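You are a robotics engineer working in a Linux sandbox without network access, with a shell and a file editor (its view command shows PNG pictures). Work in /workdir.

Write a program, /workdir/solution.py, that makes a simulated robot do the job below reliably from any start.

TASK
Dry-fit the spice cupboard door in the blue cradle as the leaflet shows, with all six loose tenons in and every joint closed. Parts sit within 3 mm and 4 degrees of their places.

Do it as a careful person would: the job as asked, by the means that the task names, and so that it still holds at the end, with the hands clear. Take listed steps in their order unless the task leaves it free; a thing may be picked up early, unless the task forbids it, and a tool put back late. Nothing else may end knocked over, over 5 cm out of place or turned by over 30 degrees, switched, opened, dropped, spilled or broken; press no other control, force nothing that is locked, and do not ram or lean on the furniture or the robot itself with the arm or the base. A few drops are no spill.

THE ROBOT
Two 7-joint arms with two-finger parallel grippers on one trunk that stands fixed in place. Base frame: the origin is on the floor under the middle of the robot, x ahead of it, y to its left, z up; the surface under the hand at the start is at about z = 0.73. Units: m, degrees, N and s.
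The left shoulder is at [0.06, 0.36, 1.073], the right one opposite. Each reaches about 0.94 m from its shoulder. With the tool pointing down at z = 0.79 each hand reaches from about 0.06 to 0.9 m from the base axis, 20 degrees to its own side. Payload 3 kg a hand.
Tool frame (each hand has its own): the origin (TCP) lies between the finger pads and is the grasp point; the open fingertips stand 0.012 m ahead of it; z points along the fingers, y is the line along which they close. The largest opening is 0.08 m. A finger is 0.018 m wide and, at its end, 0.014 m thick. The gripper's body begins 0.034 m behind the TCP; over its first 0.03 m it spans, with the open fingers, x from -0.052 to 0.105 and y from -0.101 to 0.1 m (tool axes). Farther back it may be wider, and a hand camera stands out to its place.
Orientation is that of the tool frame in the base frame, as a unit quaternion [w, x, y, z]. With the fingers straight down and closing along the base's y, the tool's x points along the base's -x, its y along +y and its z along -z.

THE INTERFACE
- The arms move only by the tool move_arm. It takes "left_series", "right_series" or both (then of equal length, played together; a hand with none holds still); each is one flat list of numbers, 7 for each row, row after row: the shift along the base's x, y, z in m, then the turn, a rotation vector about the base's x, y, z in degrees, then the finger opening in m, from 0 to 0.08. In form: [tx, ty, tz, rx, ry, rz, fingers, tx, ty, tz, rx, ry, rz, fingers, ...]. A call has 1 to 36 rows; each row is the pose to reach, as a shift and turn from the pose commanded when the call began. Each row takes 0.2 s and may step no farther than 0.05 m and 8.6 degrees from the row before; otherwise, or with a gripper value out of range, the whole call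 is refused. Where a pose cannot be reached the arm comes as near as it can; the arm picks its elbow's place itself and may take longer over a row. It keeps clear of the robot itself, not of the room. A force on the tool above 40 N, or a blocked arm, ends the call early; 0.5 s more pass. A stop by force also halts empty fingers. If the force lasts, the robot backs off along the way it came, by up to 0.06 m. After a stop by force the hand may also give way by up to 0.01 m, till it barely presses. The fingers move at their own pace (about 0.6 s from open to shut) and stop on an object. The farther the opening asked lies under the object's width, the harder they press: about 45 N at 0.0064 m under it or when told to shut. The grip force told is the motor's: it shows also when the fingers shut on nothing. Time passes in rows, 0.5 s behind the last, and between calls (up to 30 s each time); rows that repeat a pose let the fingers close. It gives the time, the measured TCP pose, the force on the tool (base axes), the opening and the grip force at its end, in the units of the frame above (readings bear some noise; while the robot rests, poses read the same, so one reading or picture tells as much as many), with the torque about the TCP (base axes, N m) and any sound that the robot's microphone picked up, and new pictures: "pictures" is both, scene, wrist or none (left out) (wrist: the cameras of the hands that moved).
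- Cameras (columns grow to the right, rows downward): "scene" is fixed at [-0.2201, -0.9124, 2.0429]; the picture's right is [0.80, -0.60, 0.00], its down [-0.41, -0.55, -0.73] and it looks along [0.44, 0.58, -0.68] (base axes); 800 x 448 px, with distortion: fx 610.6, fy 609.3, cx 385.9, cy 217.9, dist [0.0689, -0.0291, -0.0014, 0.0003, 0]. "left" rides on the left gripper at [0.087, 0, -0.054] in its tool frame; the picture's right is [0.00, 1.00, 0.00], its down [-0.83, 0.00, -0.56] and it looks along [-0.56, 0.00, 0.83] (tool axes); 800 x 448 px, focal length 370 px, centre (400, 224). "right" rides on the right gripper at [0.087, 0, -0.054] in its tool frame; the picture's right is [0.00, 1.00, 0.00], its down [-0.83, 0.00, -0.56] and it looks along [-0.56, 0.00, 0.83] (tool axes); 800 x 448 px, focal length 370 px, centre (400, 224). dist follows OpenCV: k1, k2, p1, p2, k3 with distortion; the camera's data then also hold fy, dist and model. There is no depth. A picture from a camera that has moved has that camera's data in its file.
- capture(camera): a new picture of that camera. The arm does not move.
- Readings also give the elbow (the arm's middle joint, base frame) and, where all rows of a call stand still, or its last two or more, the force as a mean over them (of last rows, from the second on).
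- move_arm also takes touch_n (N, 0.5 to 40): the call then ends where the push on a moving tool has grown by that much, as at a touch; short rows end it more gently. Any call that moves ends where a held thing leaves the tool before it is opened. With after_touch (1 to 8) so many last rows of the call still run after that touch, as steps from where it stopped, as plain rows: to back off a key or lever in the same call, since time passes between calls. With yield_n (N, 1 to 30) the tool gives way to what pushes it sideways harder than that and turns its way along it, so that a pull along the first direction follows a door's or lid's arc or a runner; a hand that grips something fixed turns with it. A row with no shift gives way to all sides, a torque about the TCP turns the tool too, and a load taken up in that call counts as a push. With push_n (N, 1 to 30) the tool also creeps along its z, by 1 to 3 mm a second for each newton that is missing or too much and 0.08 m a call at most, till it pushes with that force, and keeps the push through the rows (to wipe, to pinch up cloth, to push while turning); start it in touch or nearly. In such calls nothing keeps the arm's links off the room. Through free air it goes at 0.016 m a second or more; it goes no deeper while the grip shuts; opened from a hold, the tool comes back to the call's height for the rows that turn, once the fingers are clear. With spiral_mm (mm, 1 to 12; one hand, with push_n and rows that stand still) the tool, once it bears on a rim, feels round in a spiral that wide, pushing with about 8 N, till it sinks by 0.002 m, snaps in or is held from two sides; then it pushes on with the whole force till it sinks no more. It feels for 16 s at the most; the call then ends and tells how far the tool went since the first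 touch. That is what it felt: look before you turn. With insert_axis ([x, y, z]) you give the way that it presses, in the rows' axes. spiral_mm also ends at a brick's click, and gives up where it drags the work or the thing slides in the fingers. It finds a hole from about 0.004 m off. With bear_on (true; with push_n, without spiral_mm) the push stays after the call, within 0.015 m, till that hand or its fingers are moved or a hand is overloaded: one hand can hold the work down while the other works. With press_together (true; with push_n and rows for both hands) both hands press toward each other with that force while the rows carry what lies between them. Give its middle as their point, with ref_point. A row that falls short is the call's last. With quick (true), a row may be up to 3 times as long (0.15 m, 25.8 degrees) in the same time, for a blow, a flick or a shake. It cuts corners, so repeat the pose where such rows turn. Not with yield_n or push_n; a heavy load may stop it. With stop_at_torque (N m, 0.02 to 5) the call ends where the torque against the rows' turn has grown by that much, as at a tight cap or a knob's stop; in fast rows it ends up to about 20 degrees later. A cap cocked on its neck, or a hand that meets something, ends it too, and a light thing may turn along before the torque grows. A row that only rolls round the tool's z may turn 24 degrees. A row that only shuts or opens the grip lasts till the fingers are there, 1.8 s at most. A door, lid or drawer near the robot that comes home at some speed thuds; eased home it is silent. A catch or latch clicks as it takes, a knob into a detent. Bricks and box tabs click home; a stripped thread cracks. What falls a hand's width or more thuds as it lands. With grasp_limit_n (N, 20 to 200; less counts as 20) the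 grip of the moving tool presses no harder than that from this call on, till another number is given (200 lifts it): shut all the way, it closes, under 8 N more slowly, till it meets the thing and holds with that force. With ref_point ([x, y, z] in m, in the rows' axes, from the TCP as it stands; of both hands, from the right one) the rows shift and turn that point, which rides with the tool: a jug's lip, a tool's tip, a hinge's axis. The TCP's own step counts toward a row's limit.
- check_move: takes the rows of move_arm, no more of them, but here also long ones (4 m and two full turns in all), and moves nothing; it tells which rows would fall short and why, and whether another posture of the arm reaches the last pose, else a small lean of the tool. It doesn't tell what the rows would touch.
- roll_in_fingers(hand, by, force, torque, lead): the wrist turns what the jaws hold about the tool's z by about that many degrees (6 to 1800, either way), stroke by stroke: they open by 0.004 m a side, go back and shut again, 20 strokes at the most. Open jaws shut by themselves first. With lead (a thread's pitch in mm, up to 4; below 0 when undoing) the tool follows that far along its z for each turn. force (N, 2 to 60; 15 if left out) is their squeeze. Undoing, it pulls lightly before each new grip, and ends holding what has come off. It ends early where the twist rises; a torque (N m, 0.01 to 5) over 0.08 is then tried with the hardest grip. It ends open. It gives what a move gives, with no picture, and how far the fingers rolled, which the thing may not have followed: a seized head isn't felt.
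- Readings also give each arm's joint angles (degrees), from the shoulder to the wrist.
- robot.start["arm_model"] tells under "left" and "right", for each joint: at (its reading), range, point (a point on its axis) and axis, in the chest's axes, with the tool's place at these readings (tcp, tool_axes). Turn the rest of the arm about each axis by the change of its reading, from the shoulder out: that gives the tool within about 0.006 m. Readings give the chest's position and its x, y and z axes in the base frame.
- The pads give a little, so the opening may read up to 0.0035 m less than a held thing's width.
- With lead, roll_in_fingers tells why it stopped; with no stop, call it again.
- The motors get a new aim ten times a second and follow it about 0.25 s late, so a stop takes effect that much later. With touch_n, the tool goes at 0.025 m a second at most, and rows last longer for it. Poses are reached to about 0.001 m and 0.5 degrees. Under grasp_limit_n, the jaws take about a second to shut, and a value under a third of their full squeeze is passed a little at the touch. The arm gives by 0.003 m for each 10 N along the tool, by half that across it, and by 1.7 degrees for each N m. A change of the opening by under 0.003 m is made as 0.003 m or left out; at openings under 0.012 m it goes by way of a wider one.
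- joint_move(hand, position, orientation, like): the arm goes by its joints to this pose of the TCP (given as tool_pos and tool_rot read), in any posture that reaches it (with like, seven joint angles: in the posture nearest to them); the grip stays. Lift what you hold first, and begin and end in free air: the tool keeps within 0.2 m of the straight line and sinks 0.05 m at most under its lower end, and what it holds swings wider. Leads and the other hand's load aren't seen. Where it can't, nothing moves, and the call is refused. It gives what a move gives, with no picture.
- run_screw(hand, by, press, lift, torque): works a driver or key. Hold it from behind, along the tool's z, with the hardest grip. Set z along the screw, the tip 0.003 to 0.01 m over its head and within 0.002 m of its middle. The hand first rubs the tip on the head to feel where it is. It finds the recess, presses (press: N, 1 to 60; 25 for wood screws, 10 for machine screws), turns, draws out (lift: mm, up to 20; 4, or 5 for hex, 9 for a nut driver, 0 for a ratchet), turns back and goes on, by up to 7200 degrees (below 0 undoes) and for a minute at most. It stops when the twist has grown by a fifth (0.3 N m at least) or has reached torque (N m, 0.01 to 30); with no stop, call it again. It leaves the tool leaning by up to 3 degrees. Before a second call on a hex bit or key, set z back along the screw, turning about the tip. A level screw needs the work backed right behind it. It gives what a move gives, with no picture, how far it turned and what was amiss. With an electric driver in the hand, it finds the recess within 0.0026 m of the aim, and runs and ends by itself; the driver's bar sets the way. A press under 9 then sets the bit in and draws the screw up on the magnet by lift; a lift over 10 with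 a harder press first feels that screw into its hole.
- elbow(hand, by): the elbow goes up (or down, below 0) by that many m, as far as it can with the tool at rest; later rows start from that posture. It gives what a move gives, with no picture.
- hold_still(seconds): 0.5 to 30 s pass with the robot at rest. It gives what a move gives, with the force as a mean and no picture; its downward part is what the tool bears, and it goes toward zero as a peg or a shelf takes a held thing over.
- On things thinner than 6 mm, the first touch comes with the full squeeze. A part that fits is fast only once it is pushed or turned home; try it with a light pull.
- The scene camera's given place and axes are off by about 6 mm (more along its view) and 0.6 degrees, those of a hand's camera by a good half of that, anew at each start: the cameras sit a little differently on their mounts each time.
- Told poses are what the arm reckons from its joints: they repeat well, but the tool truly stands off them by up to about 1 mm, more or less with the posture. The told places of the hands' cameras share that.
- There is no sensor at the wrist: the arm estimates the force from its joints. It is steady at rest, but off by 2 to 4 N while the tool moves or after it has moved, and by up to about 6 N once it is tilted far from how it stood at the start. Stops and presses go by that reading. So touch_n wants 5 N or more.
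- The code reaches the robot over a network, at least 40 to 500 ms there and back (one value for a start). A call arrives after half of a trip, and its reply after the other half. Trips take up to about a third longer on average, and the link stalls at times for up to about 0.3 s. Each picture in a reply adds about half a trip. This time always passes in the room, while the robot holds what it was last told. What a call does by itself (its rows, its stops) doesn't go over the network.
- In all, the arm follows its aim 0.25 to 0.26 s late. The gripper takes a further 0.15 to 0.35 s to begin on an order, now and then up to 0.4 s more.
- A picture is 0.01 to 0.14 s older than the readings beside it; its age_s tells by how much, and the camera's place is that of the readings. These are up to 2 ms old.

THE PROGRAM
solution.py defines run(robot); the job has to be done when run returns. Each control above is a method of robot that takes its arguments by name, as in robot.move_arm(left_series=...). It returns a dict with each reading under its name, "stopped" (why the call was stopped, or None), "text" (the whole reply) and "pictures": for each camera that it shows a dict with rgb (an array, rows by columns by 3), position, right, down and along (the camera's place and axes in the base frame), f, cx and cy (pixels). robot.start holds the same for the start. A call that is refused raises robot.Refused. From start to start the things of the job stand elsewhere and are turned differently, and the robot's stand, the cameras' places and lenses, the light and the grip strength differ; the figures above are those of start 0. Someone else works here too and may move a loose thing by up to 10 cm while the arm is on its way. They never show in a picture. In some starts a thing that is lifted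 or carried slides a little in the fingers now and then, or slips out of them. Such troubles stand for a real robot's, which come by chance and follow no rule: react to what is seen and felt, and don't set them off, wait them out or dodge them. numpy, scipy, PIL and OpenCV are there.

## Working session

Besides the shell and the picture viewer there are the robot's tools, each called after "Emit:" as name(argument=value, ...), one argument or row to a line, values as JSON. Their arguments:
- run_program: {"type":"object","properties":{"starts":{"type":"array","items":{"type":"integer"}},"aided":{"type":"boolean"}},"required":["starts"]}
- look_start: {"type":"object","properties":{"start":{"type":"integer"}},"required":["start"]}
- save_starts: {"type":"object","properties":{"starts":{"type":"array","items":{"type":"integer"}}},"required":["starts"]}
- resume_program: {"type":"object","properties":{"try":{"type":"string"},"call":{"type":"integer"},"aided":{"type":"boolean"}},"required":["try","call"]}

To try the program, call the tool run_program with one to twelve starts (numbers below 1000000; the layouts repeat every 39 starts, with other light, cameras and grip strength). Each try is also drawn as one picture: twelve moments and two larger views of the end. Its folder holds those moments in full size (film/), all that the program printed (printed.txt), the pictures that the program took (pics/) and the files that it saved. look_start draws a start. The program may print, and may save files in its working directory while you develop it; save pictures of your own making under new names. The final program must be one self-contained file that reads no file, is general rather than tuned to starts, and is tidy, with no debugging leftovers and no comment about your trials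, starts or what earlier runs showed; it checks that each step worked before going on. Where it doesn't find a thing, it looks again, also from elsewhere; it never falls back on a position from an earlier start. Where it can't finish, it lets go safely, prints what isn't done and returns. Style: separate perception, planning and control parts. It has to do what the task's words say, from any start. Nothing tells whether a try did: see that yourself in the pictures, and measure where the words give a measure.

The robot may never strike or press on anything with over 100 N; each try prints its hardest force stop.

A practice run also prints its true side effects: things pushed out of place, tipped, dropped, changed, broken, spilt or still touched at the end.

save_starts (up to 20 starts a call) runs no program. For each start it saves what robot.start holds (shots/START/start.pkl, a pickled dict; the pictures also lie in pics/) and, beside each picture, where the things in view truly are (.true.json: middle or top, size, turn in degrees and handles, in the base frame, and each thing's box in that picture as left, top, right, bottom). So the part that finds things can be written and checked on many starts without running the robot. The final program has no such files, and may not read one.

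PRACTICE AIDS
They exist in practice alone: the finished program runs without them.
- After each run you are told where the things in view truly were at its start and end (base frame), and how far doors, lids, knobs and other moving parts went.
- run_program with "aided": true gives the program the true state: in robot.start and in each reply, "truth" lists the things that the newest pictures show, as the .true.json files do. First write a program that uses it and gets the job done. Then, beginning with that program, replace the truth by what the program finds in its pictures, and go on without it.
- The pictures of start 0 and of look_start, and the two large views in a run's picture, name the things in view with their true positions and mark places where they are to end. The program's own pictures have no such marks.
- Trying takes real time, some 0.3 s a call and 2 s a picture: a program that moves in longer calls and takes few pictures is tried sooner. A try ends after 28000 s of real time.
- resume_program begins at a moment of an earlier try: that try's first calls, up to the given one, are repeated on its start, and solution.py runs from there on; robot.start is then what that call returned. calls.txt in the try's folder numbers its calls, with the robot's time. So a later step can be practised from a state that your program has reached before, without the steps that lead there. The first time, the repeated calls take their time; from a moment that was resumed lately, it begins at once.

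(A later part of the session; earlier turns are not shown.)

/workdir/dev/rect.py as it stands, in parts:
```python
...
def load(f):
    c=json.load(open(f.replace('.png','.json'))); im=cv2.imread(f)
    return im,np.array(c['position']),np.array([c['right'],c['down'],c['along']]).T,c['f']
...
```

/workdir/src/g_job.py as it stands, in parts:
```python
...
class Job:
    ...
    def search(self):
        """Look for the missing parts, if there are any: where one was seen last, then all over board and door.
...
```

Emit:
run_program(
  starts=[293,294,295,296,297,298,299,300,301,302,304,307],
  aided=true,
)

```text
start 293: the program ran to its end; ended at 769 s after 421 calls; force stops 0; side effects: none; picture: runs/035_start293/film.png
truly, at the start (base frame, m): grooved stile middle [0.345, 0.16, 0.765], turned -90.0 degrees; grooved stile middle [0.415, 0.16, 0.765], turned -90.0 degrees; end rail middle [0.3, 0.259, 0.801], turned -95.0 degrees; twin groove rail middle [0.64, 0.188, 0.801], turned 31.0 degrees; end rail middle [0.302, 0.454, 0.801], turned 159.0 degrees; painted door panel middle [0.522, -0.13, 0.812], turned -90.0 degrees; painted door panel middle [0.582, -0.13, 0.812], turned -90.0 degrees; loose tenon middle [0.355, -0.085, 0.763], turned -90.0 degrees; loose tenon middle [0.355, -0.132, 0.763], turned -90.0 degrees; loose tenon middle [0.355, -0.179, 0.763], turned -90.0 degrees; loose tenon middle [0.41, -0.085, 0.763], turned -90.0 degrees; loose tenon middle [0.41, -0.132, 0.763], turned -90.0 degrees; loose tenon middle [0.41, -0.179, 0.763], turned -90.0 degrees; door cradle middle [0.535, 0.16, 0.757], turned -90.0 degrees; electric cross screwdriver middle [0.729, -0.067, 0.889], turned -90.0 degrees; door leaflet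 middle [0.796, 0.228, 0.863], turned -88.0 degrees
truly, at the end (base frame, m): grooved stile middle [0.535, 0.159, 0.773], turned -90.0 degrees; grooved stile middle [0.535, 0.159, 0.943], turned -90.0 degrees; end rail middle [0.536, 0.3, 0.858], turned -90.0 degrees; twin groove rail middle [0.535, 0.159, 0.858], turned -89.0 degrees; end rail middle [0.535, 0.018, 0.858], turned 90.0 degrees; painted door panel middle [0.535, 0.23, 0.857], turned -90.0 degrees; painted door panel middle [0.535, 0.089, 0.857], turned -90.0 degrees
truly, parts that move: way bar (green end pushed in: it drives in; red: o slides from -5 (shut) to 5 (open) mm: 5 at the start, 5 to 5 on the way, 5 at the end
The door is dry-fitted in the cradle.

start 294: the program ran to its end; ended at 731 s after 422 calls; force stops 0; side effects: none; picture: runs/035_start294/film.png
truly, at the start (base frame, m): grooved stile middle [0.395, 0.11, 0.765], turned -90.0 degrees; grooved stile middle [0.465, 0.11, 0.765], turned -90.0 degrees; end rail middle [0.551, 0.458, 0.801], turned 81.0 degrees; twin groove rail middle [0.691, 0.187, 0.801], turned -31.0 degrees; end rail middle [0.337, 0.316, 0.801], turned -81.0 degrees; painted door panel middle [0.572, -0.18, 0.812], turned -90.0 degrees; painted door panel middle [0.632, -0.18, 0.812], turned -90.0 degrees; loose tenon middle [0.405, -0.135, 0.763], turned -90.0 degrees; loose tenon middle [0.405, -0.182, 0.763], turned -90.0 degrees; loose tenon middle [0.405, -0.229, 0.763], turned -90.0 degrees; loose tenon middle [0.46, -0.135, 0.763], turned -90.0 degrees; loose tenon middle [0.46, -0.182, 0.763], turned -90.0 degrees; loose tenon middle [0.46, -0.229, 0.763], turned -90.0 degrees; cross screwdriver middle [0.78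, -0.201, 0.831], turned -90.0 degrees; door leaflet middle [0.873, 0.229, 0.863], turned -90.0 degrees; electric cross screwdriver middle [0.779, -0.117, 0.889], turned -90.0 degrees
truly, at the end (base frame, m): grooved stile middle [0.585, 0.111, 0.773], turned -90.0 degrees; grooved stile middle [0.585, 0.11, 0.943], turned -90.0 degrees; end rail middle [0.585, -0.03, 0.858], turned 90.0 degrees; twin groove rail middle [0.586, 0.111, 0.858], turned -89.0 degrees; end rail middle [0.586, 0.252, 0.858], turned -90.0 degrees; painted door panel middle [0.585, 0.181, 0.857], turned -90.0 degrees; painted door panel middle [0.585, 0.039, 0.857], turned -90.0 degrees
truly, parts that move: way bar (green end pushed in: it drives in; red: o slides from -5 (shut) to 5 (open) mm: 5 at the start, 5 to 5 on the way, 5 at the end; electric cross screwdriver shaft turns from 0 (shut) to 360 (open) degrees: 0 at the start, 0 to 0 on the way, 0 at the end
The door is dry-fitted in the cradle.

start 295: the program ran to its end; ended at 822 s after 424 calls; force stops 0; side effects: none; picture: runs/035_start295/film.png
truly, at the start (base frame, m): grooved stile middle [0.495, 0.16, 0.765], turned -90.0 degrees; grooved stile middle [0.565, 0.16, 0.765], turned -90.0 degrees; end rail middle [0.658, 0.516, 0.801], turned -159.0 degrees; twin groove rail middle [0.453, 0.388, 0.801], turned -103.0 degrees; end rail middle [0.773, 0.26, 0.801], turned 132.0 degrees; painted door panel middle [0.672, -0.13, 0.812], turned -90.0 degrees; painted door panel middle [0.732, -0.13, 0.812], turned -90.0 degrees; loose tenon middle [0.505, -0.085, 0.763], turned -90.0 degrees; loose tenon middle [0.505, -0.132, 0.763], turned -90.0 degrees; loose tenon middle [0.505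, -0.179, 0.763], turned -90.0 degrees; loose tenon middle [0.56, -0.085, 0.763], turned -90.0 degrees; loose tenon middle [0.56, -0.132, 0.763], turned -90.0 degrees; loose tenon middle [0.56, -0.179, 0.763], turned -90.0 degrees; door kit board middle [0.625, 0.16, 0.75], turned -90.0 degrees; door cradle middle [0.685, 0.16, 0.757], turned -90.0 degrees; electric cross screwdriver middle [0.879, -0.067, 0.889], turned -90.0 degrees
truly, at the end (base frame, m): grooved stile middle [0.685, 0.159, 0.773], turned -90.0 degrees; grooved stile middle [0.685, 0.159, 0.943], turned -90.0 degrees; end rail middle [0.686, 0.3, 0.858], turned -90.0 degrees; twin groove rail middle [0.685, 0.159, 0.858], turned -90.0 degrees; end rail middle [0.685, 0.018, 0.858], turned 90.0 degrees; painted door panel middle [0.685, 0.23, 0.857], turned -90.0 degrees; painted door panel middle [0.685, 0.089, 0.857], turned -90.0 degrees
truly, parts that move: way bar (green end pushed in: it drives in; red: o slides from -5 (shut) to 5 (open) mm: 5 at the start, 5 to 5 on the way, 5 at the end; electric cross screwdriver shaft turns from 0 (shut) to 360 (open) degrees: 0 at the start, 0 to 0 on the way, 0 at the end
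The door is dry-fitted in the cradle.

start 296: the program ran to its end; ended at 1057 s after 526 calls; force stops 0; side effects: none; picture: runs/035_start296/film.png
truly, at the start (base frame, m): grooved stile middle [0.505, 0.182, 0.761], turned 89.0 degrees; grooved stile middle [0.615, 0.11, 0.765], turned -90.0 degrees; end rail middle [0.51, 0.381, 0.801], turned -14.0 degrees; twin groove rail middle [0.81, 0.378, 0.801], turned 116.0 degrees; end rail middle [0.701, 0.461, 0.801], turned -154.0 degrees; painted door panel middle [0.722, -0.18, 0.812], turned -90.0 degrees; painted door panel middle [0.782, -0.18, 0.812], turned -90.0 degrees; loose tenon middle [0.555, -0.135, 0.763], turned -90.0 degrees; loose tenon middle [0.555, -0.182, 0.763], turned -90.0 degrees; loose tenon middle [0.555, -0.229, 0.763], turned -90.0 degrees; loose tenon middle [0.61, -0.135, 0.763], turned -90.0 degrees; loose tenon middle [0.61, -0.182, 0.763], turned -90.0 degrees; loose tenon middle [0.61, -0.229, 0.763], turned -90.0 degrees; door kit board middle [0.675, 0.11, 0.75], turned -90.0 degrees; door cradle middle [0.735, 0.11, 0.757], turned -90.0 degrees; electric cross screwdriver middle [0.929, -0.117, 0.889], turned -90.0 degrees
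truly, at the end (base frame, m): grooved stile middle [0.736, 0.111, 0.773], turned 90.0 degrees; grooved stile middle [0.735, 0.111, 0.943], turned -90.0 degrees; end rail middle [0.736, -0.03, 0.858], turned 90.0 degrees; twin groove rail middle [0.736, 0.111, 0.858], turned 90.0 degrees; end rail middle [0.736, 0.252, 0.858], turned -90.0 degrees; painted door panel middle [0.736, 0.181, 0.857], turned -90.0 degrees; painted door panel middle [0.735, 0.04, 0.857], turned -90.0 degrees
truly, parts that move: way bar (green end pushed in: it drives in; red: o slides from -5 (shut) to 5 (open) mm: 5 at the start, 5 to 5 on the way, 5 at the end; electric cross screwdriver shaft turns from 0 (shut) to 360 (open) degrees: 0 at the start, 0 to 0 on the way, 0 at the end
Trying anew: the left arm was stopped: stopped in row 5 (left hand): the held thing left the tool; the commanded pose is now the measured one.
Trying anew: the left arm was stopped: stopped in row 14 (left hand): the held thing left the tool; the commanded pose is now the measured one.
The door is dry-fitted in the cradle.

start 297: the program ran to its end; ended at 822 s after 541 calls; force stops 11, the hardest at 40 N; side effects: none; picture: runs/035_start297/film.png
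truly, at the start (base frame, m): grooved stile middle [0.445, -0.04, 0.765], turned -90.0 degrees; grooved stile middle [0.515, -0.04, 0.765], turned -90.0 degrees; end rail middle [0.693, 0.247, 0.801], turned 57.0 degrees; twin groove rail middle [0.746, 0.075, 0.801], turned -41.0 degrees; end rail middle [0.41, 0.208, 0.801], turned -128.0 degrees; painted door panel middle [0.622, -0.33, 0.812], turned -90.0 degrees; painted door panel middle [0.682, -0.33, 0.812], turned -90.0 degrees; loose tenon middle [0.455, -0.285, 0.763], turned -90.0 degrees; loose tenon middle [0.455, -0.332, 0.763], turned -90.0 degrees; loose tenon middle [0.455, -0.379, 0.763], turned -90.0 degrees; loose tenon middle [0.51, -0.285, 0.763], turned -90.0 degrees; loose tenon middle [0.51, -0.332, 0.763], turned -90.0 degrees; loose tenon middle [0.51, -0.379, 0.763], turned -90.0 degrees; door cradle middle [0.635, -0.04, 0.757], turned -90.0 degrees; door kit board middle [0.575, -0.04, 0.75], turned -90.0 degrees; door leaflet middle [0.895, 0.089, 0.863], turned -90.0 degrees
truly, at the end (base frame, m): grooved stile middle [0.635, -0.041, 0.773], turned -90.0 degrees; grooved stile middle [0.515, -0.04, 0.765], turned -90.0 degrees; end rail middle [0.693, 0.247, 0.801], turned 57.0 degrees; twin groove rail middle [0.595, 0.319, 0.801], turned -90.0 degrees; end rail middle [0.41, 0.208, 0.801], turned -128.0 degrees; painted door panel middle [0.621, -0.33, 0.812], turned -90.0 degrees; painted door panel middle [0.681, -0.33, 0.812], turned -90.0 degrees; loose tenon middle [0.456, -0.285, 0.763], turned -90.0 degrees; loose tenon middle [0.456, -0.332, 0.763], turned -90.0 degrees; loose tenon middle [0.456, -0.379, 0.763], turned -90.0 degrees; loose tenon middle [0.512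, -0.279, 0.768], turned -70.0 degrees; loose tenon middle [0.511, -0.332, 0.763], turned -90.0 degrees; loose tenon middle [0.511, -0.379, 0.763], turned -90.0 degrees
truly, parts that move: way bar (green end pushed in: it drives in; red: o slides from -5 (shut) to 5 (open) mm: 5 at the start, 5 to 5 on the way, 5 at the end
ght hand): the force on the tool passed its limit at 40 N (the readings are from after the stop); the commanded pose is now the measured one.
Trying anew: the right arm was stopped: stopped in row 5 (right hand): the force on the tool passed its limit at 40 N (the readings are from after the stop); the commanded pose is now the measured one.
Trying anew: the right arm was stopped: stopped in row 5 (right hand): the force on the tool passed its limit at 40 N (the readings are from after the stop); the commanded pose is now the measured one.
Trying anew: the right arm was stopped: stopped in row 5 (right hand): the force on the tool passed its limit at 40 N (the readings are from after the stop); the commanded pose is now the measured one.
Trying anew: the right arm was stopped: stopped in row 5 (right hand): the force on the tool passed its limit at 40 N (the readings are from after the stop); the commanded pose is now the measured one.
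Trying anew: the right arm was stopped: stopped in row 5 (right hand): the force on the tool passed its limit at 40 N (the readings are from after the stop); the commanded pose is now the measured one.
Trying anew: the tenon doesn't go into its place.
Trying anew: the right arm was stopped: stopped in row 1 (right hand): the force on the tool passed its limit at 40 N (the readings are from after the stop); the commanded pose is now the measured one.
Trying anew: the tenon doesn't go into its place.
Trying anew: the right arm was stopped: stopped in row 5 (right hand): the force on the tool passed its limit at 40 N (the readings are from after the stop); the commanded pose is now the measured one.
Trying anew: the right arm was stopped: stopped in row 5 (right hand): the force on the tool passed its limit at 40 N (the readings are from after the stop); the commanded pose is now the measured one.
Trying anew: the right arm was stopped: stopped in row 5 (right hand): the force on the tool passed its limit at 40 N (the readings are from after the stop); the commanded pose is now the measured one.
Not done: the lower left tenon keeps going wrong; the lower left tenon isn't fitted; the lower middle tenon isn't fitted; the lower right tenon isn't fitted; the left rail isn't fitted; the middle rail isn't fitted; the right rail isn't fitted; the left panel isn't fitted; the right panel isn't fitted; the upper left tenon isn't fitted; the upper middle tenon isn't fitted; the upper right tenon isn't fitted; the top stile isn't fitted.

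start 298: the program ran to its end; ended at 1126 s after 554 calls; force stops 1, the hardest at 40 N; side effects: none; picture: runs/035_start298/film.png
truly, at the start (base frame, m): grooved stile middle [0.545, 0.01, 0.765], turned -90.0 degrees; grooved stile middle [0.615, 0.01, 0.765], turned -90.0 degrees; end rail middle [0.515, 0.315, 0.801], turned 22.0 degrees; twin groove rail middle [0.84, 0.13, 0.801], turned -112.0 degrees; end rail middle [0.829, 0.211, 0.801], turned -159.0 degrees; painted door panel middle [0.722, -0.28, 0.812], turned -90.0 degrees; painted door panel middle [0.782, -0.28, 0.812], turned -90.0 degrees; loose tenon middle [0.555, -0.235, 0.763], turned -90.0 degrees; loose tenon middle [0.555, -0.282, 0.763], turned -90.0 degrees; loose tenon middle [0.555, -0.329, 0.763], turned -90.0 degrees; loose tenon middle [0.61, -0.235, 0.763], turned -90.0 degrees; loose tenon middle [0.61, -0.282, 0.763], turned -90.0 degrees; loose tenon middle [0.61, -0.329, 0.763], turned -90.0 degrees; door kit board middle [0.675, 0.01, 0.75], turned -90.0 degrees; door cradle middle [0.735, 0.01, 0.757], turned -90.0 degrees
truly, at the end (base frame, m): grooved stile middle [0.735, 0.01, 0.773], turned -90.0 degrees; grooved stile middle [0.735, 0.01, 0.943], turned -90.0 degrees; end rail middle [0.735, -0.131, 0.858], turned 90.0 degrees; twin groove rail middle [0.735, 0.01, 0.858], turned -90.0 degrees; end rail middle [0.736, 0.151, 0.858], turned -90.0 degrees; painted door panel middle [0.735, 0.08, 0.857], turned -90.0 degrees; painted door panel middle [0.735, -0.06, 0.857], turned -90.0 degrees
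truly, parts that move: way bar (green end pushed in: it drives in; red: o slides from -5 (shut) to 5 (open) mm: 5 at the start, 5 to 5 on the way, 5 at the end; electric cross screwdriver shaft turns from 0 (shut) to 360 (open) degrees: 0 at the start, 0 to 0 on the way, 0 at the end
Trying anew: the right arm was stopped: stopped in row 2 (right hand): the force on the tool passed its limit at 40 N (the readings are from after the stop); the commanded pose is now the measured one.
The door is dry-fitted in the cradle.

start 299: the program ran to its end; ended at 863 s after 455 calls; force stops 0; side effects: none; picture: runs/035_start299/film.png
truly, at the start (base frame, m): grooved stile middle [0.495, 0.16, 0.765], turned -90.0 degrees; grooved stile middle [0.565, 0.16, 0.765], turned -90.0 degrees; end rail middle [0.577, 0.498, 0.801], turned -45.0 degrees; twin groove rail middle [0.48, 0.445, 0.801], turned -60.0 degrees; end rail middle [0.542, 0.364, 0.801], turned 160.0 degrees; painted door panel middle [0.675, -0.13, 0.812], turned -90.0 degrees; painted door panel middle [0.735, -0.13, 0.812], turned -90.0 degrees; loose tenon middle [0.505, -0.085, 0.763], turned -90.0 degrees; loose tenon middle [0.505, -0.132, 0.763], turned -90.0 degrees; loose tenon middle [0.505, -0.179, 0.763], turned -90.0 degrees; loose tenon middle [0.56, -0.085, 0.763], turned -90.0 degrees; loose tenon middle [0.56, -0.132, 0.763], turned -90.0 degrees; loose tenon middle [0.56, -0.179, 0.763], turned -90.0 degrees; door cradle middle [0.685, 0.16, 0.757], turned -90.0 degrees; door kit board middle [0.625, 0.16, 0.75], turned -90.0 degrees; door leaflet middle [0.942, 0.312, 0.863], turned -88.0 degrees
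truly, at the end (base frame, m): grooved stile middle [0.685, 0.159, 0.773], turned -90.0 degrees; grooved stile middle [0.685, 0.159, 0.943], turned -90.0 degrees; end rail middle [0.686, 0.3, 0.858], turned -91.0 degrees; twin groove rail middle [0.686, 0.159, 0.858], turned -90.0 degrees; end rail middle [0.685, 0.018, 0.858], turned 91.0 degrees; painted door panel middle [0.685, 0.229, 0.857], turned -90.0 degrees; painted door panel middle [0.685, 0.089, 0.857], turned -90.0 degrees
truly, parts that move: way bar (green end pushed in: it drives in; red: o slides from -5 (shut) to 5 (open) mm: 5 at the start, 5 to 5 on the way, 5 at the end; electric cross screwdriver shaft turns from 0 (shut) to 360 (open) degrees: 0 at the start, 0 to 0 on the way, 0 at the end
Trying anew: the left arm was stopped: stopped in row 5 (left hand): the held thing left the tool; the commanded pose is now the measured one.
The door is dry-fitted in the cradle.

start 300: the program ran to its end; ended at 831 s after 462 calls; force stops 0; side effects: none; picture: runs/035_start300/film.png
truly, at the start (base frame, m): grooved stile middle [0.545, -0.04, 0.765], turned -90.0 degrees; grooved stile middle [0.615, -0.04, 0.765], turned -90.0 degrees; end rail middle [0.772, 0.263, 0.801], turned 54.0 degrees; twin groove rail middle [0.728, 0.329, 0.801], turned 58.0 degrees; end rail middle [0.824, 0.21, 0.801], turned -178.0 degrees; painted door panel middle [0.722, -0.33, 0.812], turned -90.0 degrees; painted door panel middle [0.782, -0.33, 0.812], turned -90.0 degrees; loose tenon middle [0.555, -0.285, 0.763], turned -90.0 degrees; loose tenon middle [0.555, -0.332, 0.763], turned -90.0 degrees; loose tenon middle [0.555, -0.379, 0.763], turned -90.0 degrees;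 loose tenon middle [0.61, -0.285, 0.763], turned -90.0 degrees; loose tenon middle [0.61, -0.332, 0.763], turned -90.0 degrees; loose tenon middle [0.61, -0.379, 0.763], turned -90.0 degrees; door cradle middle [0.735, -0.04, 0.757], turned -90.0 degrees; door kit board middle [0.675, -0.04, 0.75], turned -90.0 degrees; door leaflet middle [0.989, 0.105, 0.863], turned -87.0 degrees
truly, at the end (base frame, m): grooved stile middle [0.735, -0.039, 0.773], turned -90.0 degrees; grooved stile middle [0.735, -0.038, 0.943], turned -90.0 degrees; end rail middle [0.736, -0.18, 0.858], turned 90.0 degrees; twin groove rail middle [0.736, -0.039, 0.858], turned 90.0 degrees; end rail middle [0.735, 0.102, 0.858], turned -90.0 degrees; painted door panel middle [0.735, 0.031, 0.857], turned -90.0 degrees; painted door panel middle [0.736, -0.109, 0.857], turned -90.0 degrees
truly, parts that move: way bar (green end pushed in: it drives in; red: o slides from -5 (shut) to 5 (open) mm: 5 at the start, 5 to 5 on the way, 5 at the end
The door is dry-fitted in the cradle.

start 301: the program ran to its end; ended at 744 s after 427 calls; force stops 0; side effects: none; picture: runs/035_start301/film.png
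truly, at the start (base frame, m): grooved stile middle [0.322, 0.1, 0.752], turned 90.0 degrees; grooved stile middle [0.465, 0.11, 0.765], turned -90.0 degrees; end rail middle [0.628, 0.425, 0.801], turned 26.0 degrees; twin groove rail middle [0.683, 0.296, 0.801], turned -174.0 degrees; end rail middle [0.391, 0.413, 0.801], turned 97.0 degrees; painted door panel middle [0.572, -0.18, 0.812], turned -90.0 degrees; painted door panel middle [0.632, -0.18, 0.812], turned -90.0 degrees; loose tenon middle [0.405, -0.135, 0.763], turned -90.0 degrees; loose tenon middle [0.405, -0.182, 0.763], turned -90.0 degrees; loose tenon middle [0.405, -0.229, 0.763], turned -90.0 degrees; loose tenon middle [0.46, -0.135, 0.763], turned -90.0 degrees; loose tenon middle [0.46, -0.182, 0.763], turned -90.0 degrees; loose tenon middle [0.46, -0.229, 0.763], turned -90.0 degrees; door cradle middle [0.585, 0.11, 0.757], turned -90.0 degrees; door kit board middle [0.525, 0.11, 0.75], turned -90.0 degrees; electric cross screwdriver middle [0.779, -0.117, 0.889], turned -90.0 degrees
truly, at the end (base frame, m): grooved stile middle [0.585, 0.11, 0.773], turned 90.0 degrees; grooved stile middle [0.585, 0.109, 0.943], turned -90.0 degrees; end rail middle [0.585, 0.25, 0.858], turned -91.0 degrees; twin groove rail middle [0.585, 0.109, 0.858], turned 89.0 degrees; end rail middle [0.585, -0.032, 0.858], turned 90.0 degrees; painted door panel middle [0.585, 0.179, 0.857], turned -90.0 degrees; painted door panel middle [0.585, 0.039, 0.857], turned -90.0 degrees
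truly, parts that move: way bar (green end pushed in: it drives in; red: o slides from -5 (shut) to 5 (open) mm: 5 at the start, 5 to 5 on the way, 5 at the end
The door is dry-fitted in the cradle.

start 302: the program ran to its end; ended at 825 s after 467 calls; force stops 0; side effects: none; picture: runs/035_start302/film.png
truly, at the start (base frame, m): grooved stile middle [0.545, 0.11, 0.765], turned -90.0 degrees; grooved stile middle [0.615, 0.11, 0.765], turned -90.0 degrees; end rail middle [0.67, 0.447, 0.801], turned -98.0 degrees; twin groove rail middle [0.503, 0.357, 0.801], turned -109.0 degrees; end rail middle [0.843, 0.269, 0.801], turned -19.0 degrees; painted door panel middle [0.722, -0.18, 0.812], turned -90.0 degrees; painted door panel middle [0.782, -0.18, 0.812], turned -90.0 degrees; loose tenon middle [0.555, -0.135, 0.763], turned -90.0 degrees; loose tenon middle [0.555, -0.182, 0.763], turned -90.0 degrees; loose tenon middle [0.555, -0.229, 0.763], turned -90.0 degrees; loose tenon middle [0.61, -0.135, 0.763], turned -90.0 degrees; loose tenon middle [0.61, -0.182, 0.763], turned -90.0 degrees; loose tenon middle [0.61, -0.229, 0.763], turned -90.0 degrees; door kit board middle [0.675, 0.11, 0.75], turned -90.0 degrees; door cradle middle [0.735, 0.11, 0.757], turned -90.0 degrees; cross screwdriver middle [0.93, -0.201, 0.831], turned -90.0 degrees
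truly, at the end (base frame, m): grooved stile middle [0.735, 0.11, 0.773], turned -90.0 degrees; grooved stile middle [0.735, 0.109, 0.943], turned -90.0 degrees; end rail middle [0.735, -0.031, 0.858], turned 90.0 degrees; twin groove rail middle [0.735, 0.11, 0.858], turned -90.0 degrees; end rail middle [0.735, 0.25, 0.858], turned -90.0 degrees; painted door panel middle [0.735, 0.18, 0.857], turned -90.0 degrees; painted door panel middle [0.735, 0.04, 0.857], turned -90.0 degrees
truly, parts that move: way bar (green end pushed in: it drives in; red: o slides from -5 (shut) to 5 (open) mm: 5 at the start, 5 to 5 on the way, 5 at the end
The door is dry-fitted in the cradle.

start 304: the program ran to its end; ended at 842 s after 476 calls; force stops 0; side effects: none; picture: runs/035_start304/film.png
truly, at the start (base frame, m): grooved stile middle [0.545, 0.11, 0.765], turned -90.0 degrees; grooved stile middle [0.615, 0.11, 0.765], turned -90.0 degrees; end rail middle [0.775, 0.37, 0.801], turned -15.0 degrees; twin groove rail middle [0.848, 0.245, 0.801], turned -109.0 degrees; end rail middle [0.57, 0.466, 0.801], turned 124.0 degrees; painted door panel middle [0.722, -0.18, 0.812], turned -90.0 degrees; painted door panel middle [0.782, -0.18, 0.812], turned -90.0 degrees; loose tenon middle [0.555, -0.135, 0.763], turned -90.0 degrees; loose tenon middle [0.555, -0.182, 0.763], turned -90.0 degrees; loose tenon middle [0.555, -0.229, 0.763], turned -90.0 degrees; loose tenon middle [0.61, -0.135, 0.763], turned -90.0 degrees; loose tenon middle [0.61, -0.182, 0.763], turned -90.0 degrees; loose tenon middle [0.61, -0.229, 0.763], turned -90.0 degrees; door kit board middle [0.675, 0.11, 0.75], turned -90.0 degrees; door cradle middle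 [0.735, 0.11, 0.757], turned -90.0 degrees
truly, at the end (base frame, m): grooved stile middle [0.735, 0.11, 0.773], turned -90.0 degrees; grooved stile middle [0.735, 0.11, 0.943], turned -90.0 degrees; end rail middle [0.735, 0.251, 0.858], turned -91.0 degrees; twin groove rail middle [0.735, 0.11, 0.858], turned -90.0 degrees; end rail middle [0.735, -0.031, 0.858], turned 90.0 degrees; painted door panel middle [0.735, 0.181, 0.857], turned -90.0 degrees; painted door panel middle [0.735, 0.041, 0.857], turned -90.0 degrees
truly, parts that move: way bar (green end pushed in: it drives in; red: o slides from -5 (shut) to 5 (open) mm: 5 at the start, 5 to 5 on the way, 5 at the end; electric cross screwdriver shaft turns from 0 (shut) to 360 (open) degrees: 0 at the start, 0 to 0 on the way, 0 at the end
The door is dry-fitted in the cradle.

start 307: the program ran to its end; ended at 865 s after 504 calls; force stops 0; side effects: none; picture: runs/035_start307/film.png
truly, at the start (base frame, m): grooved stile middle [0.595, -0.04, 0.765], turned -90.0 degrees; grooved stile middle [0.665, -0.04, 0.765], turned -90.0 degrees; end rail middle [0.681, 0.159, 0.801], turned 0.0 degrees; twin groove rail middle [0.609, 0.325, 0.801], turned -49.0 degrees; end rail middle [0.709, 0.293, 0.801], turned 26.0 degrees; painted door panel middle [0.772, -0.33, 0.812], turned -90.0 degrees; painted door panel middle [0.832, -0.33, 0.812], turned -90.0 degrees; loose tenon middle [0.605, -0.285, 0.763], turned -90.0 degrees; loose tenon middle [0.605, -0.332, 0.763], turned -90.0 degrees; loose tenon middle [0.605, -0.379, 0.763], turned -90.0 degrees; loose tenon middle [0.66, -0.285, 0.763], turned -90.0 degrees; loose tenon middle [0.66, -0.332, 0.763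], turned -90.0 degrees; loose tenon middle [0.66, -0.379, 0.763], turned -90.0 degrees; door kit board middle [0.725, -0.04, 0.75], turned -90.0 degrees; door cradle middle [0.785, -0.04, 0.757], turned -90.0 degrees
truly, at the end (base frame, m): grooved stile middle [0.785, -0.039, 0.773], turned -90.0 degrees; grooved stile middle [0.784, -0.038, 0.943], turned -90.0 degrees; end rail middle [0.785, -0.179, 0.858], turned 90.0 degrees; twin groove rail middle [0.785, -0.039, 0.858], turned 90.0 degrees; end rail middle [0.785, 0.103, 0.858], turned -90.0 degrees; painted door panel middle [0.785, 0.033, 0.857], turned -90.0 degrees; painted door panel middle [0.785, -0.109, 0.857], turned -90.0 degrees
truly, parts that move: way bar (green end pushed in: it drives in; red: o slides from -5 (shut) to 5 (open) mm: 5 at the start, 5 to 5 on the way, 5 at the end; electric cross screwdriver shaft turns from 0 (shut) to 360 (open) degrees: 0 at the start, 0 to 0 on the way, 0 at the end
The door is dry-fitted in the cradle.
```

```bash
cd /workdir; grep -h SQUARE runs/035_*/log.txt | awk '{split($8,a,"/"); print a[2], a[1], $6}' | sort -n | awk 'NR<=5{printf "%s; ",$0} {n++; if($2<m||m=="")m=$2; v[$3]++} END{print "n",n,"min points",m; for(k in v) print k" views:",v[k]}'; grep -E "===|MISHAP" runs/035_start297/log.txt | cut -c1-175 | head -14; echo; awk '/=== tenon/{n++} n==1' runs/035_start297/log.txt | cut -c1-165 | head -24
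```

```text
0.78 58 2; 0.80 54 2; 0.82 56 2; 0.83 54 2; 0.84 58 2; n 66 min points 44
2 views: 66
 30 === bottom stile at [-190.3   -0.    26.9] -> bottom stile [ 0.   0.  34.5] by left tool [-90.   -0.   -0.1] grasp [0.  0.  8.5] open 42/20/20 cost 0.0  clock 102.0 real 2
 52 === twin rail at [111.1 115.1  62.9] -> a free spot [-40.  360.   62.5] by left tool [-41.5  -0.    0.1] grasp [ 0.   0.  48.5] open 42/20/20 cost 0.0  clock 140.9 real 31
 70 === tenon at [-125. -245.   24.] -> lower left tenon [  0. 141.  56.] by right tool [ 90. -10.   0.] grasp [ 0.   0.  17.1] open 30/8/8 cost 0.4  clock 175.4 real 355
122 MISHAP the tenon doesn't go into its place
167 MISHAP the right arm was stopped: stopped in row 5 (right hand): the force on the tool passed its limit at 40 N (the readings are from after the stop); the commanded pose 
207 MISHAP the right arm was stopped: stopped in row 5 (right hand): the force on the tool passed its limit at 40 N (the readings are from after the stop); the commanded pose 
255 MISHAP the right arm was stopped: stopped in row 5 (right hand): the force on the tool passed its limit at 40 N (the readings are from after the stop); the commanded pose 
267 MISHAP the right arm was stopped: stopped in row 5 (right hand): the force on the tool passed its limit at 40 N (the readings are from after the stop); the commanded pose 
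289 MISHAP the right arm was stopped: stopped in row 5 (right hand): the force on the tool passed its limit at 40 N (the readings are from after the stop); the commanded pose 
301 MISHAP the right arm was stopped: stopped in row 5 (right hand): the force on the tool passed its limit at 40 N (the readings are from after the stop); the commanded pose 
352 MISHAP the tenon doesn't go into its place
370 MISHAP the right arm was stopped: stopped in row 1 (right hand): the force on the tool passed its limit at 40 N (the readings are from after the stop); the commanded pose 
417 MISHAP the tenon doesn't go into its place
429 MISHAP the right arm was stopped: stopped in row 5 (right hand): the force on the tool passed its limit at 40 N (the readings are from after the stop); the commanded pose 

 70 === tenon at [-125. -245.   24.] -> lower left tenon [  0. 141.  56.] by right tool [ 90. -10.   0.] grasp [ 0.   0.  17.1] open 30/8/8 cost 0.4  clock 175.4 rea
 72 look r tcp[-124.7 -244.6   85.8] arm[-0.3 -0.6  0.9] kit 896/0.73
        tenon 27/0.93 at[-125.  -244.8   24. ] moved[ 0.2 -0.   0.   0.   0.   0.1] err[0.  0.2 0. ] yaw+0 tilt0
        tenon 31/1.00 at[-125.  -291.9   24. ] moved[ 0.1  0.   0.  -0.   0.   0. ] err[-0.   0.1  0. ] yaw+0 tilt0
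 74    grip 0 gap 7.2 force 40.8
 77 look r tcp[  0.3 141.6 119. ] arm[-0.1 -0.6  0.1] kit 929/0.85
        HELD tenon 80/0.89 at[  0.4 141.6 102. ] moved[ 0.2 -0.  -0.1  0.  -0.   0. ] err[ 0.4 -0.4  0. ] yaw-0 tilt0
 79 look r tcp[ -0.4 141.3  99. ] arm[ 0.  -0.6  0.2] kit 973/0.85
        SLID HELD tenon 73/0.92 at[ -0.3 142.7  80.6] moved[ 1.6 -0.  -1.5 -0.  -0.3  0.1] err[-0.3  1.7 -1.4] yaw-0 tilt0
 80    push 14.5 -> 18.1 off [ 0.1 -0. ] F[-1.4, -0.8, 8.1] at [ -0.3 139.6]
 81    push 2.0 -> 16.1 off [0.8 3.2] F[-3.9, 1.4, 23.6] at [ -0.3 139.6]
 82    push 15.1 -> 16.0 off [-0.3  0.6] F[0.7, 3.3, 3.7] at [ -0.3 139.6]
 83    push 28.0 -> 27.7 off [-0.5 -0.3] F[0.2, 0.6, 1.1] at [ -0.3 139.6]
 84 look r tcp[ -0.6 139.5 103.1] arm[-0.1 -0.5  0. ] kit 980/0.90
        HELD tenon 78/0.94 at[ -0.6 139.1  85.6] moved[-1.7  0.   0.9  0.2  0.4  0. ] err[ 0.4  1.1 -1.4] yaw-0 tilt6
 85    push 14.5 -> 17.1 off [0.5 0.3] F[1.4, 1.8, 6.4] at [ -1.2 140.3]
 86    push 2.0 -> 15.0 off [0.9 3.3] F[-3.6, 1.9, 22.4] at [ -1.2 140.3]
 87    push 14.0 -> 15.4 off [0.3 0.7] F[1.1, 1.8, 3.5] at [ -1.2 140.3]
 88    push 28.0 -> 28.2 off [0.1 0.2] F[-1.8, 0.3, 0.0] at [ -1.2 140.3]
 89 look r tcp[ -1.  140.5 101.5] arm[ 0.1 -0.5  0.1] kit 950/0.84
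        HELD tenon 76/0.99 at[ -0.9 138.5  85.1] moved[-1.6  0.   1.1 -0.1  0.2  0.2] err[ 0.1  0.5 -0.9] yaw+0 tilt12
 90    push 14.5 -> 16.3 off [-0.1  0.2] F[-3.0, 0.8, 5.7] at [  0.4 141.3]
 91    push 2.0 -> 15.8 off [0.6 1.4] F[-8.1, -2.9, 24.8] at [  0.4 141.3]
 92    push 14.8 -> 16.0 off [0.4 0.9] F[-2.2, 3.0, 5.3] at [  0.4 141.3]
```

```bash
cd /workdir; grep -n -B16 -m1 MISHAP runs/035_start298/log.txt | cut -c1-175; grep -E "===" runs/035_start298/log.txt | cut -c1-150 | head -7
```

```text
101-138    grip 0 gap 7.2 force 30.3
102-141 look r tcp[   0.7 -142.9  119.9] arm[ 0.5 -0.1  0.4] kit 835/0.85
103-        HELD tenon 36/0.89 at[   0.9 -142.   102.1] moved[ 0.6 -0.1  0.2  0.1  0.4 -0.1] err[-0.1  0.   0.1] yaw-0 tilt0
104-143 look r tcp[  -0.4 -141.7  100. ] arm[0.4 0.1 0.3] kit 877/0.82
105-        HELD tenon 35/0.97 at[  -0.3 -140.9   82.2] moved[ 0.5 -0.   0.2  0.1  0.2 -0. ] err[-0.3  0.1  0.2] yaw+0 tilt0
106-144    push 14.5 -> 15.0 off [0.  0.3] F[0.4, -1.4, -0.4] at [  -0.2 -141.9]
107-145    push 2.0 -> 6.3 off [0.7 0.5] F[-2.5, -0.9, 8.1] at [  -0.2 -141.9]
108-146    push 5.3 -> 6.1 off [-0.1  0.6] F[-0.2, -0.2, 2.0] at [  -0.2 -141.9]
109-147    grip 20 gap 20.2 force 0.1
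110-149    grip 0 gap 0.0 force 21.4
111-150    push -3.0 -> 3.9 off [0.9 0.4] F[-0.1, -3.1, 11.9] at [  -0.2 -146.4]
112-151    push -9.1 -> 0.4 off [-0.2  0.3] F[1.3, -2.4, 16.7] at [  -0.7 -146.7]
113-152    push -13.7 -> -0.2 off [-0.2  0.2] F[-0.6, -3.9, 22.9] at [  -0.3 -146.7]
114-153    push -16.4 -> -0.4 off [0.1 0.3] F[-0.6, -4.3, 26.7] at [  -0.1 -146.7]
115-154    push -18.0 -> -0.5 off [0.7 0.3] F[-0.6, -3.9, 29.9] at [  -0.2 -146.7]
116-155    !! stopped in row 2 (right hand): the force on the tool passed its limit at 40 N (the readings are from after the stop); the commanded pose is now the measured one 
117:155 MISHAP the right arm was stopped: stopped in row 2 (right hand): the force on the tool passed its limit at 40 N (the readings are from after the stop); the commanded p
 32 === bottom stile at [-190.4   -0.    26.9] -> bottom stile [ 0.   0.  34.5] by left tool [-90.  -10.   -0.1] grasp [0.  0.  9.9] open 42/20/20 cos
 55 === twin rail at [105.2 119.9  63. ] -> a free spot [-40.  360.   62.5] by left tool [-22.  -10.1  -0.1] grasp [ 0.   0.  49.9] open 70/48/48 cost
 71 === tenon at [-180. -245.   24.] -> lower left tenon [  0. 141.  56.] by left tool [-90.   0.   0.] grasp [ 0.   0.  15.7] open 30/8/8 cost 1.4  c
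103 === tenon at [-180.2 -292.3   24. ] -> lower middle tenon [ 0.  0. 56.] by right tool [ 89.9 -10.   -0.1] grasp [ 0.   0.  17.1] open 30/8/8 cost 
134 === tenon at [-180.1 -339.1   24. ] -> lower right tenon [   0. -141.   56.] by right tool [89.9 20.   0.2] grasp [ 0.   0.  18.1] open 30/8/8 cos
232 === end rail at [ 94.2 201.3  62.8] -> left rail [  0.  141.  119.5] by left tool [-159.3   10.1    0.3] grasp [ 0.   0.  49.9] open 42/20/20 cost
258 === twin rail at [-40.3 359.9  63.1] -> middle rail [  0.    0.  119.5] by left tool [-89.9 -10.   -0. ] grasp [ 0.   0.  49.9] open 42/20/20 cost
```

```bash
cd /workdir; export OMP_NUM_THREADS=1 OPENBLAS_NUM_THREADS=1; grep -E "HELD" runs/035_start297/log.txt | sed -E 's/.*tenon ([0-9\/.]+) at.*moved\[(.*)\] err(.*)/\1 [\2] \3/' | tr -s ' ' | sed -n '5p;8p;11p;12p;13p;20p;30p' ; awk '$1>=158 && $1<=170' runs/035_start297/log.txt | cut -c1-150 | head -14
python3 - <<'EOF'
import pickle,numpy as np,glob,re
L=pickle.load(open('/workdir/runs/035_start298/log.pkl','rb'))
for n in (154,155):
    name,kw,r=L['calls'][n-1]; print(n,np.round(np.reshape(kw['right_series'],(-1,7))[:,:3]*1000,1).tolist(),r['right_tool_pos'],r['right_contact_force'],r['right_joint angles'],r['clock'])
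rows=[]
for f in glob.glob('/workdir/runs/0[23][4-8]_*/log.txt'):
    for block in re.split(r'\n(?=\s*\d+ === )',open(f).read()):
        if re.search(r'=== tenon.*-> (lower|upper|the other hand)',block.split('\n')[0]):
            m=re.findall(r'push 14\.5 -> ([-\d.]+) off [^F]*F\[[-\d.]+, [-\d.]+, ([-\d.]+)\][^\n]*\n\s*\d+\s+push ([\d.]+) -> ([-\d.]+)',block)
            rows+=[(float(a),float(b),float(c),float(d),i,f.split('/')[-2]) for i,(a,b,c,d) in enumerate(m) if '297' not in f]
A=np.array([r[:5] for r in rows]); ok=(A[:,2]==2)
print(len(A),'probe heights where pushed on',np.percentile(A[ok,0],[0,5,50,90,95,99,100]))
print([r for r in rows if r[0]>16.6 or r[4]>0])
EOF
```

```text
80/0.89 [ 0.2 -0. -0.1 0. -0. 0. ] [ 0.4 -0.4 0. ] yaw-0 tilt0
76/0.99 [-1.6 0. 1.1 -0.1 0.2 0.2] [ 0.1 0.5 -0.9] yaw+0 tilt12
81/0.99 [-0.7 -0. 0.6 -0.1 0.1 0.1] [-0.4 -0.1 -0.2] yaw+0 tilt13
64/0.95 [ 0. -0.1 -0.1 -0. -0.2 0.2] [-0.1 -0.1 -0.4] yaw+0 tilt13
79/1.00 [-0.4 0. 0.2 0. 0.2 0. ] [-0.5 -0.6 -0.5] yaw+1 tilt14
76/1.00 [-0.4 0.1 0.1 0.2 -0.1 -0.1] [ 0.2 -0.5 -0.7] yaw+1 tilt15
80/1.00 [-0. 0.1 -0. 0.1 -0.2 -0. ] [-0.4 0.2 -1.8] yaw+1 tilt18
158    push -3.0 -> 10.5 off [0.8 0.7] F[-9.4, 5.1, 34.2] at [-126.1 -240.4]
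159    push 10.0 -> 10.8 off [0.1 0.1] F[0.6, 1.7, 1.6] at [-126.1 -240.4]
160    push 22.0 -> 22.1 off [-0.2 -0.4] F[-2.6, 0.5, 0.1] at [-126.1 -240.4]
161 look r tcp[-126.2 -240.7   62. ] arm[-0.1 -0.5  0.7] kit 849/0.78
162    push 8.5 -> 11.7 off [ 0.1 -0.3] F[-2.9, -0.1, 10.4] at [-124.6 -242.5]
163    push -3.0 -> 11.5 off [0.7 0.3] F[-8.2, 0.9, 36.8] at [-124.6 -242.5]
164    push 11.0 -> 11.6 off [0.5 0.1] F[-0.8, 0.1, 2.8] at [-124.6 -242.5]
165    push 22.0 -> 21.5 off [-0.3  0.1] F[1.1, 1.7, 1.6] at [-124.6 -242.5]
166 look r tcp[-124.6 -242.4   61.8] arm[ 0.  -0.8  0.6] kit 831/0.77
167    !! stopped in row 5 (right hand): the force on the tool passed its limit at 40 N (the readings are from after the stop); the commanded pose is 
167 MISHAP the right arm was stopped: stopped in row 5 (right hand): the force on the tool passed its limit at 40 N (the readings are from after the s
167 NOTE recover tenon held [('r', array([-124., -240.,   54.]), 7.2)] clock 313.4
168    grip 0 gap 7.2 force 41.4
154 [[-0.4, -0.1, -1.6]] [0.7359, -0.1361, 0.8289] [-0.6, -3.9, 29.9] [24.9, 50.2, -3.6, 78.4, -17.8, 59.3, -57.6] 346.3
155 [[1.8, 0.9, 8.5], [3.6, 1.4, 17.0]] [0.7357, -0.1361, 0.8295] [-0.3, -2.2, 4.8] [24.9, 50.2, -3.6, 78.2, -17.8, 59.9, -57.7] 347.6
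221 probe heights where pushed on [13.9 14.2 15.2 17.6 17.7 18.1 18.5]
[(17.2, 8.0, 2.0, 10.4, 0, '028_start244'), (17.7, 6.2, 2.0, 12.3, 0, '028_start244'), (16.8, 3.2, 2.0, 9.1, 0, '035_start299'), (17.4, 6.5, 2.0, 11.8, 0, '035_start299'), (16.8, 4.1, 2.0, 10.9, 0, '035_start299'), (17.0, 5.5, 2.0, 11.0, 0, '028_start236'), (17.5, 5.2, 2.0, 12.0, 0, '028_start236'), (17.9, 5.4, 2.0, 11.9, 0, '028_start236'), (17.0, 5.1, 2.0, 9.2, 0, '035_start304'), (17.7, 7.0, 2.0, 11.5, 0, '035_start304'), (17.4, 1.8, 2.0, 9.9, 0, '035_start304'), (20.3, 11.0, 28.0, 27.2, 0, '027_start257'), (14.2, 1.3, 2.0, 6.7, 1, '027_start257'), (17.5, 8.1, 2.0, 11.4, 0, '027_start257'), (17.7, 7.4, 2.0, 12.3, 0, '027_start257'), (17.3, 4.2, 2.0, 10.8, 0, '028_start248'), (17.3, 5.5, 2.0, 9.7, 0, '028_start248'), (19.3, 11.1, 28.0, 28.6, 0, '027_start240'), (14.9, 1.5, 2.0, 5.5, 1, '027_start240'), (17.2, 6.2, 2.0, 10.5, 0, '027_start240'), (17.6, 5.0, 2.0, 10.8, 0, '027_start240'), (17.7, 5.0, 2.0, 12.0, 0, '027_start240'), (17.4, 6.3, 2.0, 11.6, 0, '027_start235'), (17.7, 6.2, 2.0, 11.2, 0, '027_start235'), (16.9, 4.9, 2.0, 9.5, 0, '027_start235'), (16.8, 5.1, 2.0, 8.7, 0, '035_start296'), (17.5, 3.5, 2.0, 10.9, 0, '035_start296'), (16.8, 8.7, 2.0, 8.3, 0, '028_start247'), (17.0, 7.9, 2.0, 10.5, 0, '028_start247'), (19.6, 12.5, 28.0, 27.7, 0, '035_start301'), (15.1, 1.0, 2.0, 6.1, 1, '035_start301'), (17.1, 7.5, 2.0, 9.7, 0, '035_start301'), (17.1, 6.2, 2.0, 10.2, 0, '035_start301'), (17.0, 4.9, 2.0, 11.0, 0, '035_start307'), (17.3, 6.6, 2.0, 11.0, 0, '035_start307'), (17.0, 3.5, 2.0, 10.3, 0, '035_start307'), (17.3, 5.8, 2.0, 10.3, 0, '027_start265'), (16.9, 5.5, 2.0, 9.7, 0, '027_start265'), (17.5, 3.4, 2.0, 10.3, 0, '027_start265'), (18.8, 11.4, 28.0, 28.0, 0, '027_start238'), (14.3, 2.6, 2.0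, 6.1, 1, '027_start238'), (16.8, 5.1, 2.0, 8.2, 0, '027_start238'), (17.4, 7.6, 2.0, 11.6, 0, '027_start238'), (17.8, 6.3, 2.0, 11.9, 0, '027_start238'), (16.9, 4.7, 2.0, 7.1, 0, '035_start294'), (17.3, 6.5, 2.0, 11.4, 0, '035_start294'), (16.7, 3.7, 2.0, 8.4, 0, '035_start294'), (17.7, 5.8, 2.0, 12.9, 0, '028_start245'), (17.6, 7.0, 2.0, 11.9, 0, '028_start245'), (17.4, 5.3, 2.0, 11.6, 0, '028_start245'), (17.3, 6.9, 2.0, 11.3, 0, '028_start234'), (17.2, 3.6, 2.0, 11.8, 0, '028_start234'), (16.8, 2.0, 2.0, 9.7, 0, '028_start234'), (17.6, 5.0, 2.0, 11.4, 0, '035_start295'), (17.9, 5.3, 2.0, 10.4, 0, '035_start295'), (16.7, 3.6, 2.0, 10.1, 0, '035_start295'), (19.3, 8.5, 28.0, 27.7, 0, '024_start226'), (14.9, -0.9, 2.0, 6.3, 1, '024_start226'), (17.0, 4.0, 2.0, 9.7, 0, '024_start226'), (17.6, 7.2, 2.0, 11.6, 0, '024_start226'), (17.7, 4.1, 2.0, 11.8, 0, '024_start226'), (17.2, 6.5, 2.0, 11.4, 0, '028_start242'), (17.5, 7.4, 2.0, 11.4, 0, '028_start242'), (17.9, 9.2, 2.0, 12.1, 0, '028_start237'), (17.7, 4.8, 2.0, 11.7, 0, '027_start251'), (17.0, 3.9, 2.0, 11.2, 0, '027_start251'), (16.7, 7.0, 2.0, 9.1, 0, '035_start293'), (19.1, 11.6, 28.0, 28.2, 0, '028_start243'), (15.0, 2.3, 2.0, 6.4, 1, '028_start243'), (19.0, 7.0, 28.0, 27.8, 0, '028_start243'), (14.6, -0.2, 2.0, 5.6, 1, '028_start243'), (17.4, 5.2, 2.0, 10.6, 0, '028_start243'), (16.8, 3.9, 2.0, 9.8, 0, '028_start243'), (17.4, 6.0, 2.0, 11.9, 0, '027_start233'), (18.1, 4.3, 2.0, 12.3, 0, '027_start233'), (18.5, 6.9, 2.0, 5.6, 0, '027_start239'), (17.1, 2.7, 2.0, 11.1, 0, '027_start239'), (17.1, 3.8, 2.0, 10.7, 0, '027_start239'), (17.4, 3.6, 2.0, 9.9, 0, '027_start239'), (17.3, 6.2, 2.0, 10.2, 0, '027_start241'), (17.4, 2.1, 2.0, 11.4, 0, '027_start241'), (17.7, 5.6, 2.0, 11.4, 0, '027_start241'), (17.5, 4.0, 2.0,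 11.6, 0, '027_start252'), (17.0, 4.7, 2.0, 10.5, 0, '027_start252'), (17.6, 6.4, 2.0, 10.1, 0, '027_start252'), (17.7, 3.7, 2.0, 11.6, 0, '035_start300'), (18.1, 6.0, 2.0, 12.0, 0, '035_start300'), (17.7, 6.4, 2.0, 11.6, 0, '035_start300'), (18.4, 9.1, 2.0, 12.9, 0, '027_start263'), (17.5, 5.5, 2.0, 10.3, 0, '035_start302'), (17.5, 5.4, 2.0, 10.9, 0, '035_start302'), (17.3, 2.6, 2.0, 11.3, 0, '027_start268'), (17.6, 5.9, 2.0, 11.6, 0, '027_start268'), (17.0, 4.3, 2.0, 10.5, 0, '027_start268'), (17.6, 4.3, 2.0, 11.5, 0, '028_start249'), (17.0, 5.1, 2.0, 9.5, 0, '028_start249'), (16.8, 3.4, 2.0, 8.7, 0, '028_start249'), (16.9, 0.9, 2.0, 9.7, 0, '028_start246'), (16.7, 4.2, 2.0, 10.0, 0, '028_start246'), (17.1, 4.9, 2.0, 10.9, 0, '028_start246'), (19.1, 9.3, 28.0, 27.8, 0, '028_start250'), (14.9, -1.2, 2.0, 5.9, 1, '028_start250'), (17.1, 3.2, 2.0, 9.5, 0, '028_start250'), (17.4, 5.7, 2.0, 11.0, 0, '028_start250'), (18.0, 5.5, 2.0, 11.2, 0, '028_start250'), (17.4, 6.9, 2.0, 11.6, 0, '035_start298'), (17.8, 4.7, 2.0, 11.6, 0, '035_start298'), (17.6, 6.2, 2.0, 11.3, 0, '035_start298')]
```

```bash
cd /workdir; python3 - <<'EOF'
import numpy as np,glob,re
np.set_printoptions(precision=1,suppress=True,linewidth=170)
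G={'lower':[],'upper':[]}
for f in glob.glob('/workdir/runs/0[23][0-9]_*/log.txt'):
    if '297' in f: continue
    for block in re.split(r'\n(?=\s*\d+ === )',open(f).read()):
        w=re.search(r'(?:=== tenon.*-> |hand over tenon to )(lower|upper)',block)
        if w:
            for a,b,c,d in re.findall(r'push 14\.5 -> ([-\d.]+) off [^F]*F\[[-\d.]+, [-\d.]+, ([-\d.]+)\][^\n]*\n\s*\d+\s+push ([\d.]+) -> ([-\d.]+)',block):
                G[w.group(1)].append((float(a),float(c),float(d)))
for k,v in G.items():
    A=np.array(v); on=A[A[:,1]==2]; print(k,len(on),'pushed on: probe',np.percentile(on[:,0],[0,5,50,90,95,98]),'top',np.sort(on[:,0])[-7:],'then',on[np.argsort(on[:,0])][-7:,2],'| height',np.percentile(on[:,2],[0,50,95,100]),'| rim',np.sort(A[A[:,1]>20][:,0]))
EOF
```

```text
lower 147 pushed on: probe [13.9 14.  14.6 15.  15.2 15.3] top [15.2 15.2 15.2 15.3 15.3 18.4 18.5] then [ 6.2  5.9  5.9  6.2  5.4 12.9  5.6] | height [ 4.8  5.9  6.8 12.9] | rim [18.8 18.8 19.  19.  19.1 19.1 19.3 19.3 19.6 20.3]
upper 104 pushed on: probe [14.4 16.2 17.3 17.7 17.9 18. ] top [17.8 17.9 17.9 17.9 18.  18.1 18.1] then [11.9 11.9 10.4 12.1 11.2 12.  12.3] | height [ 6.7 10.8 12.  12.9] | rim []
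```

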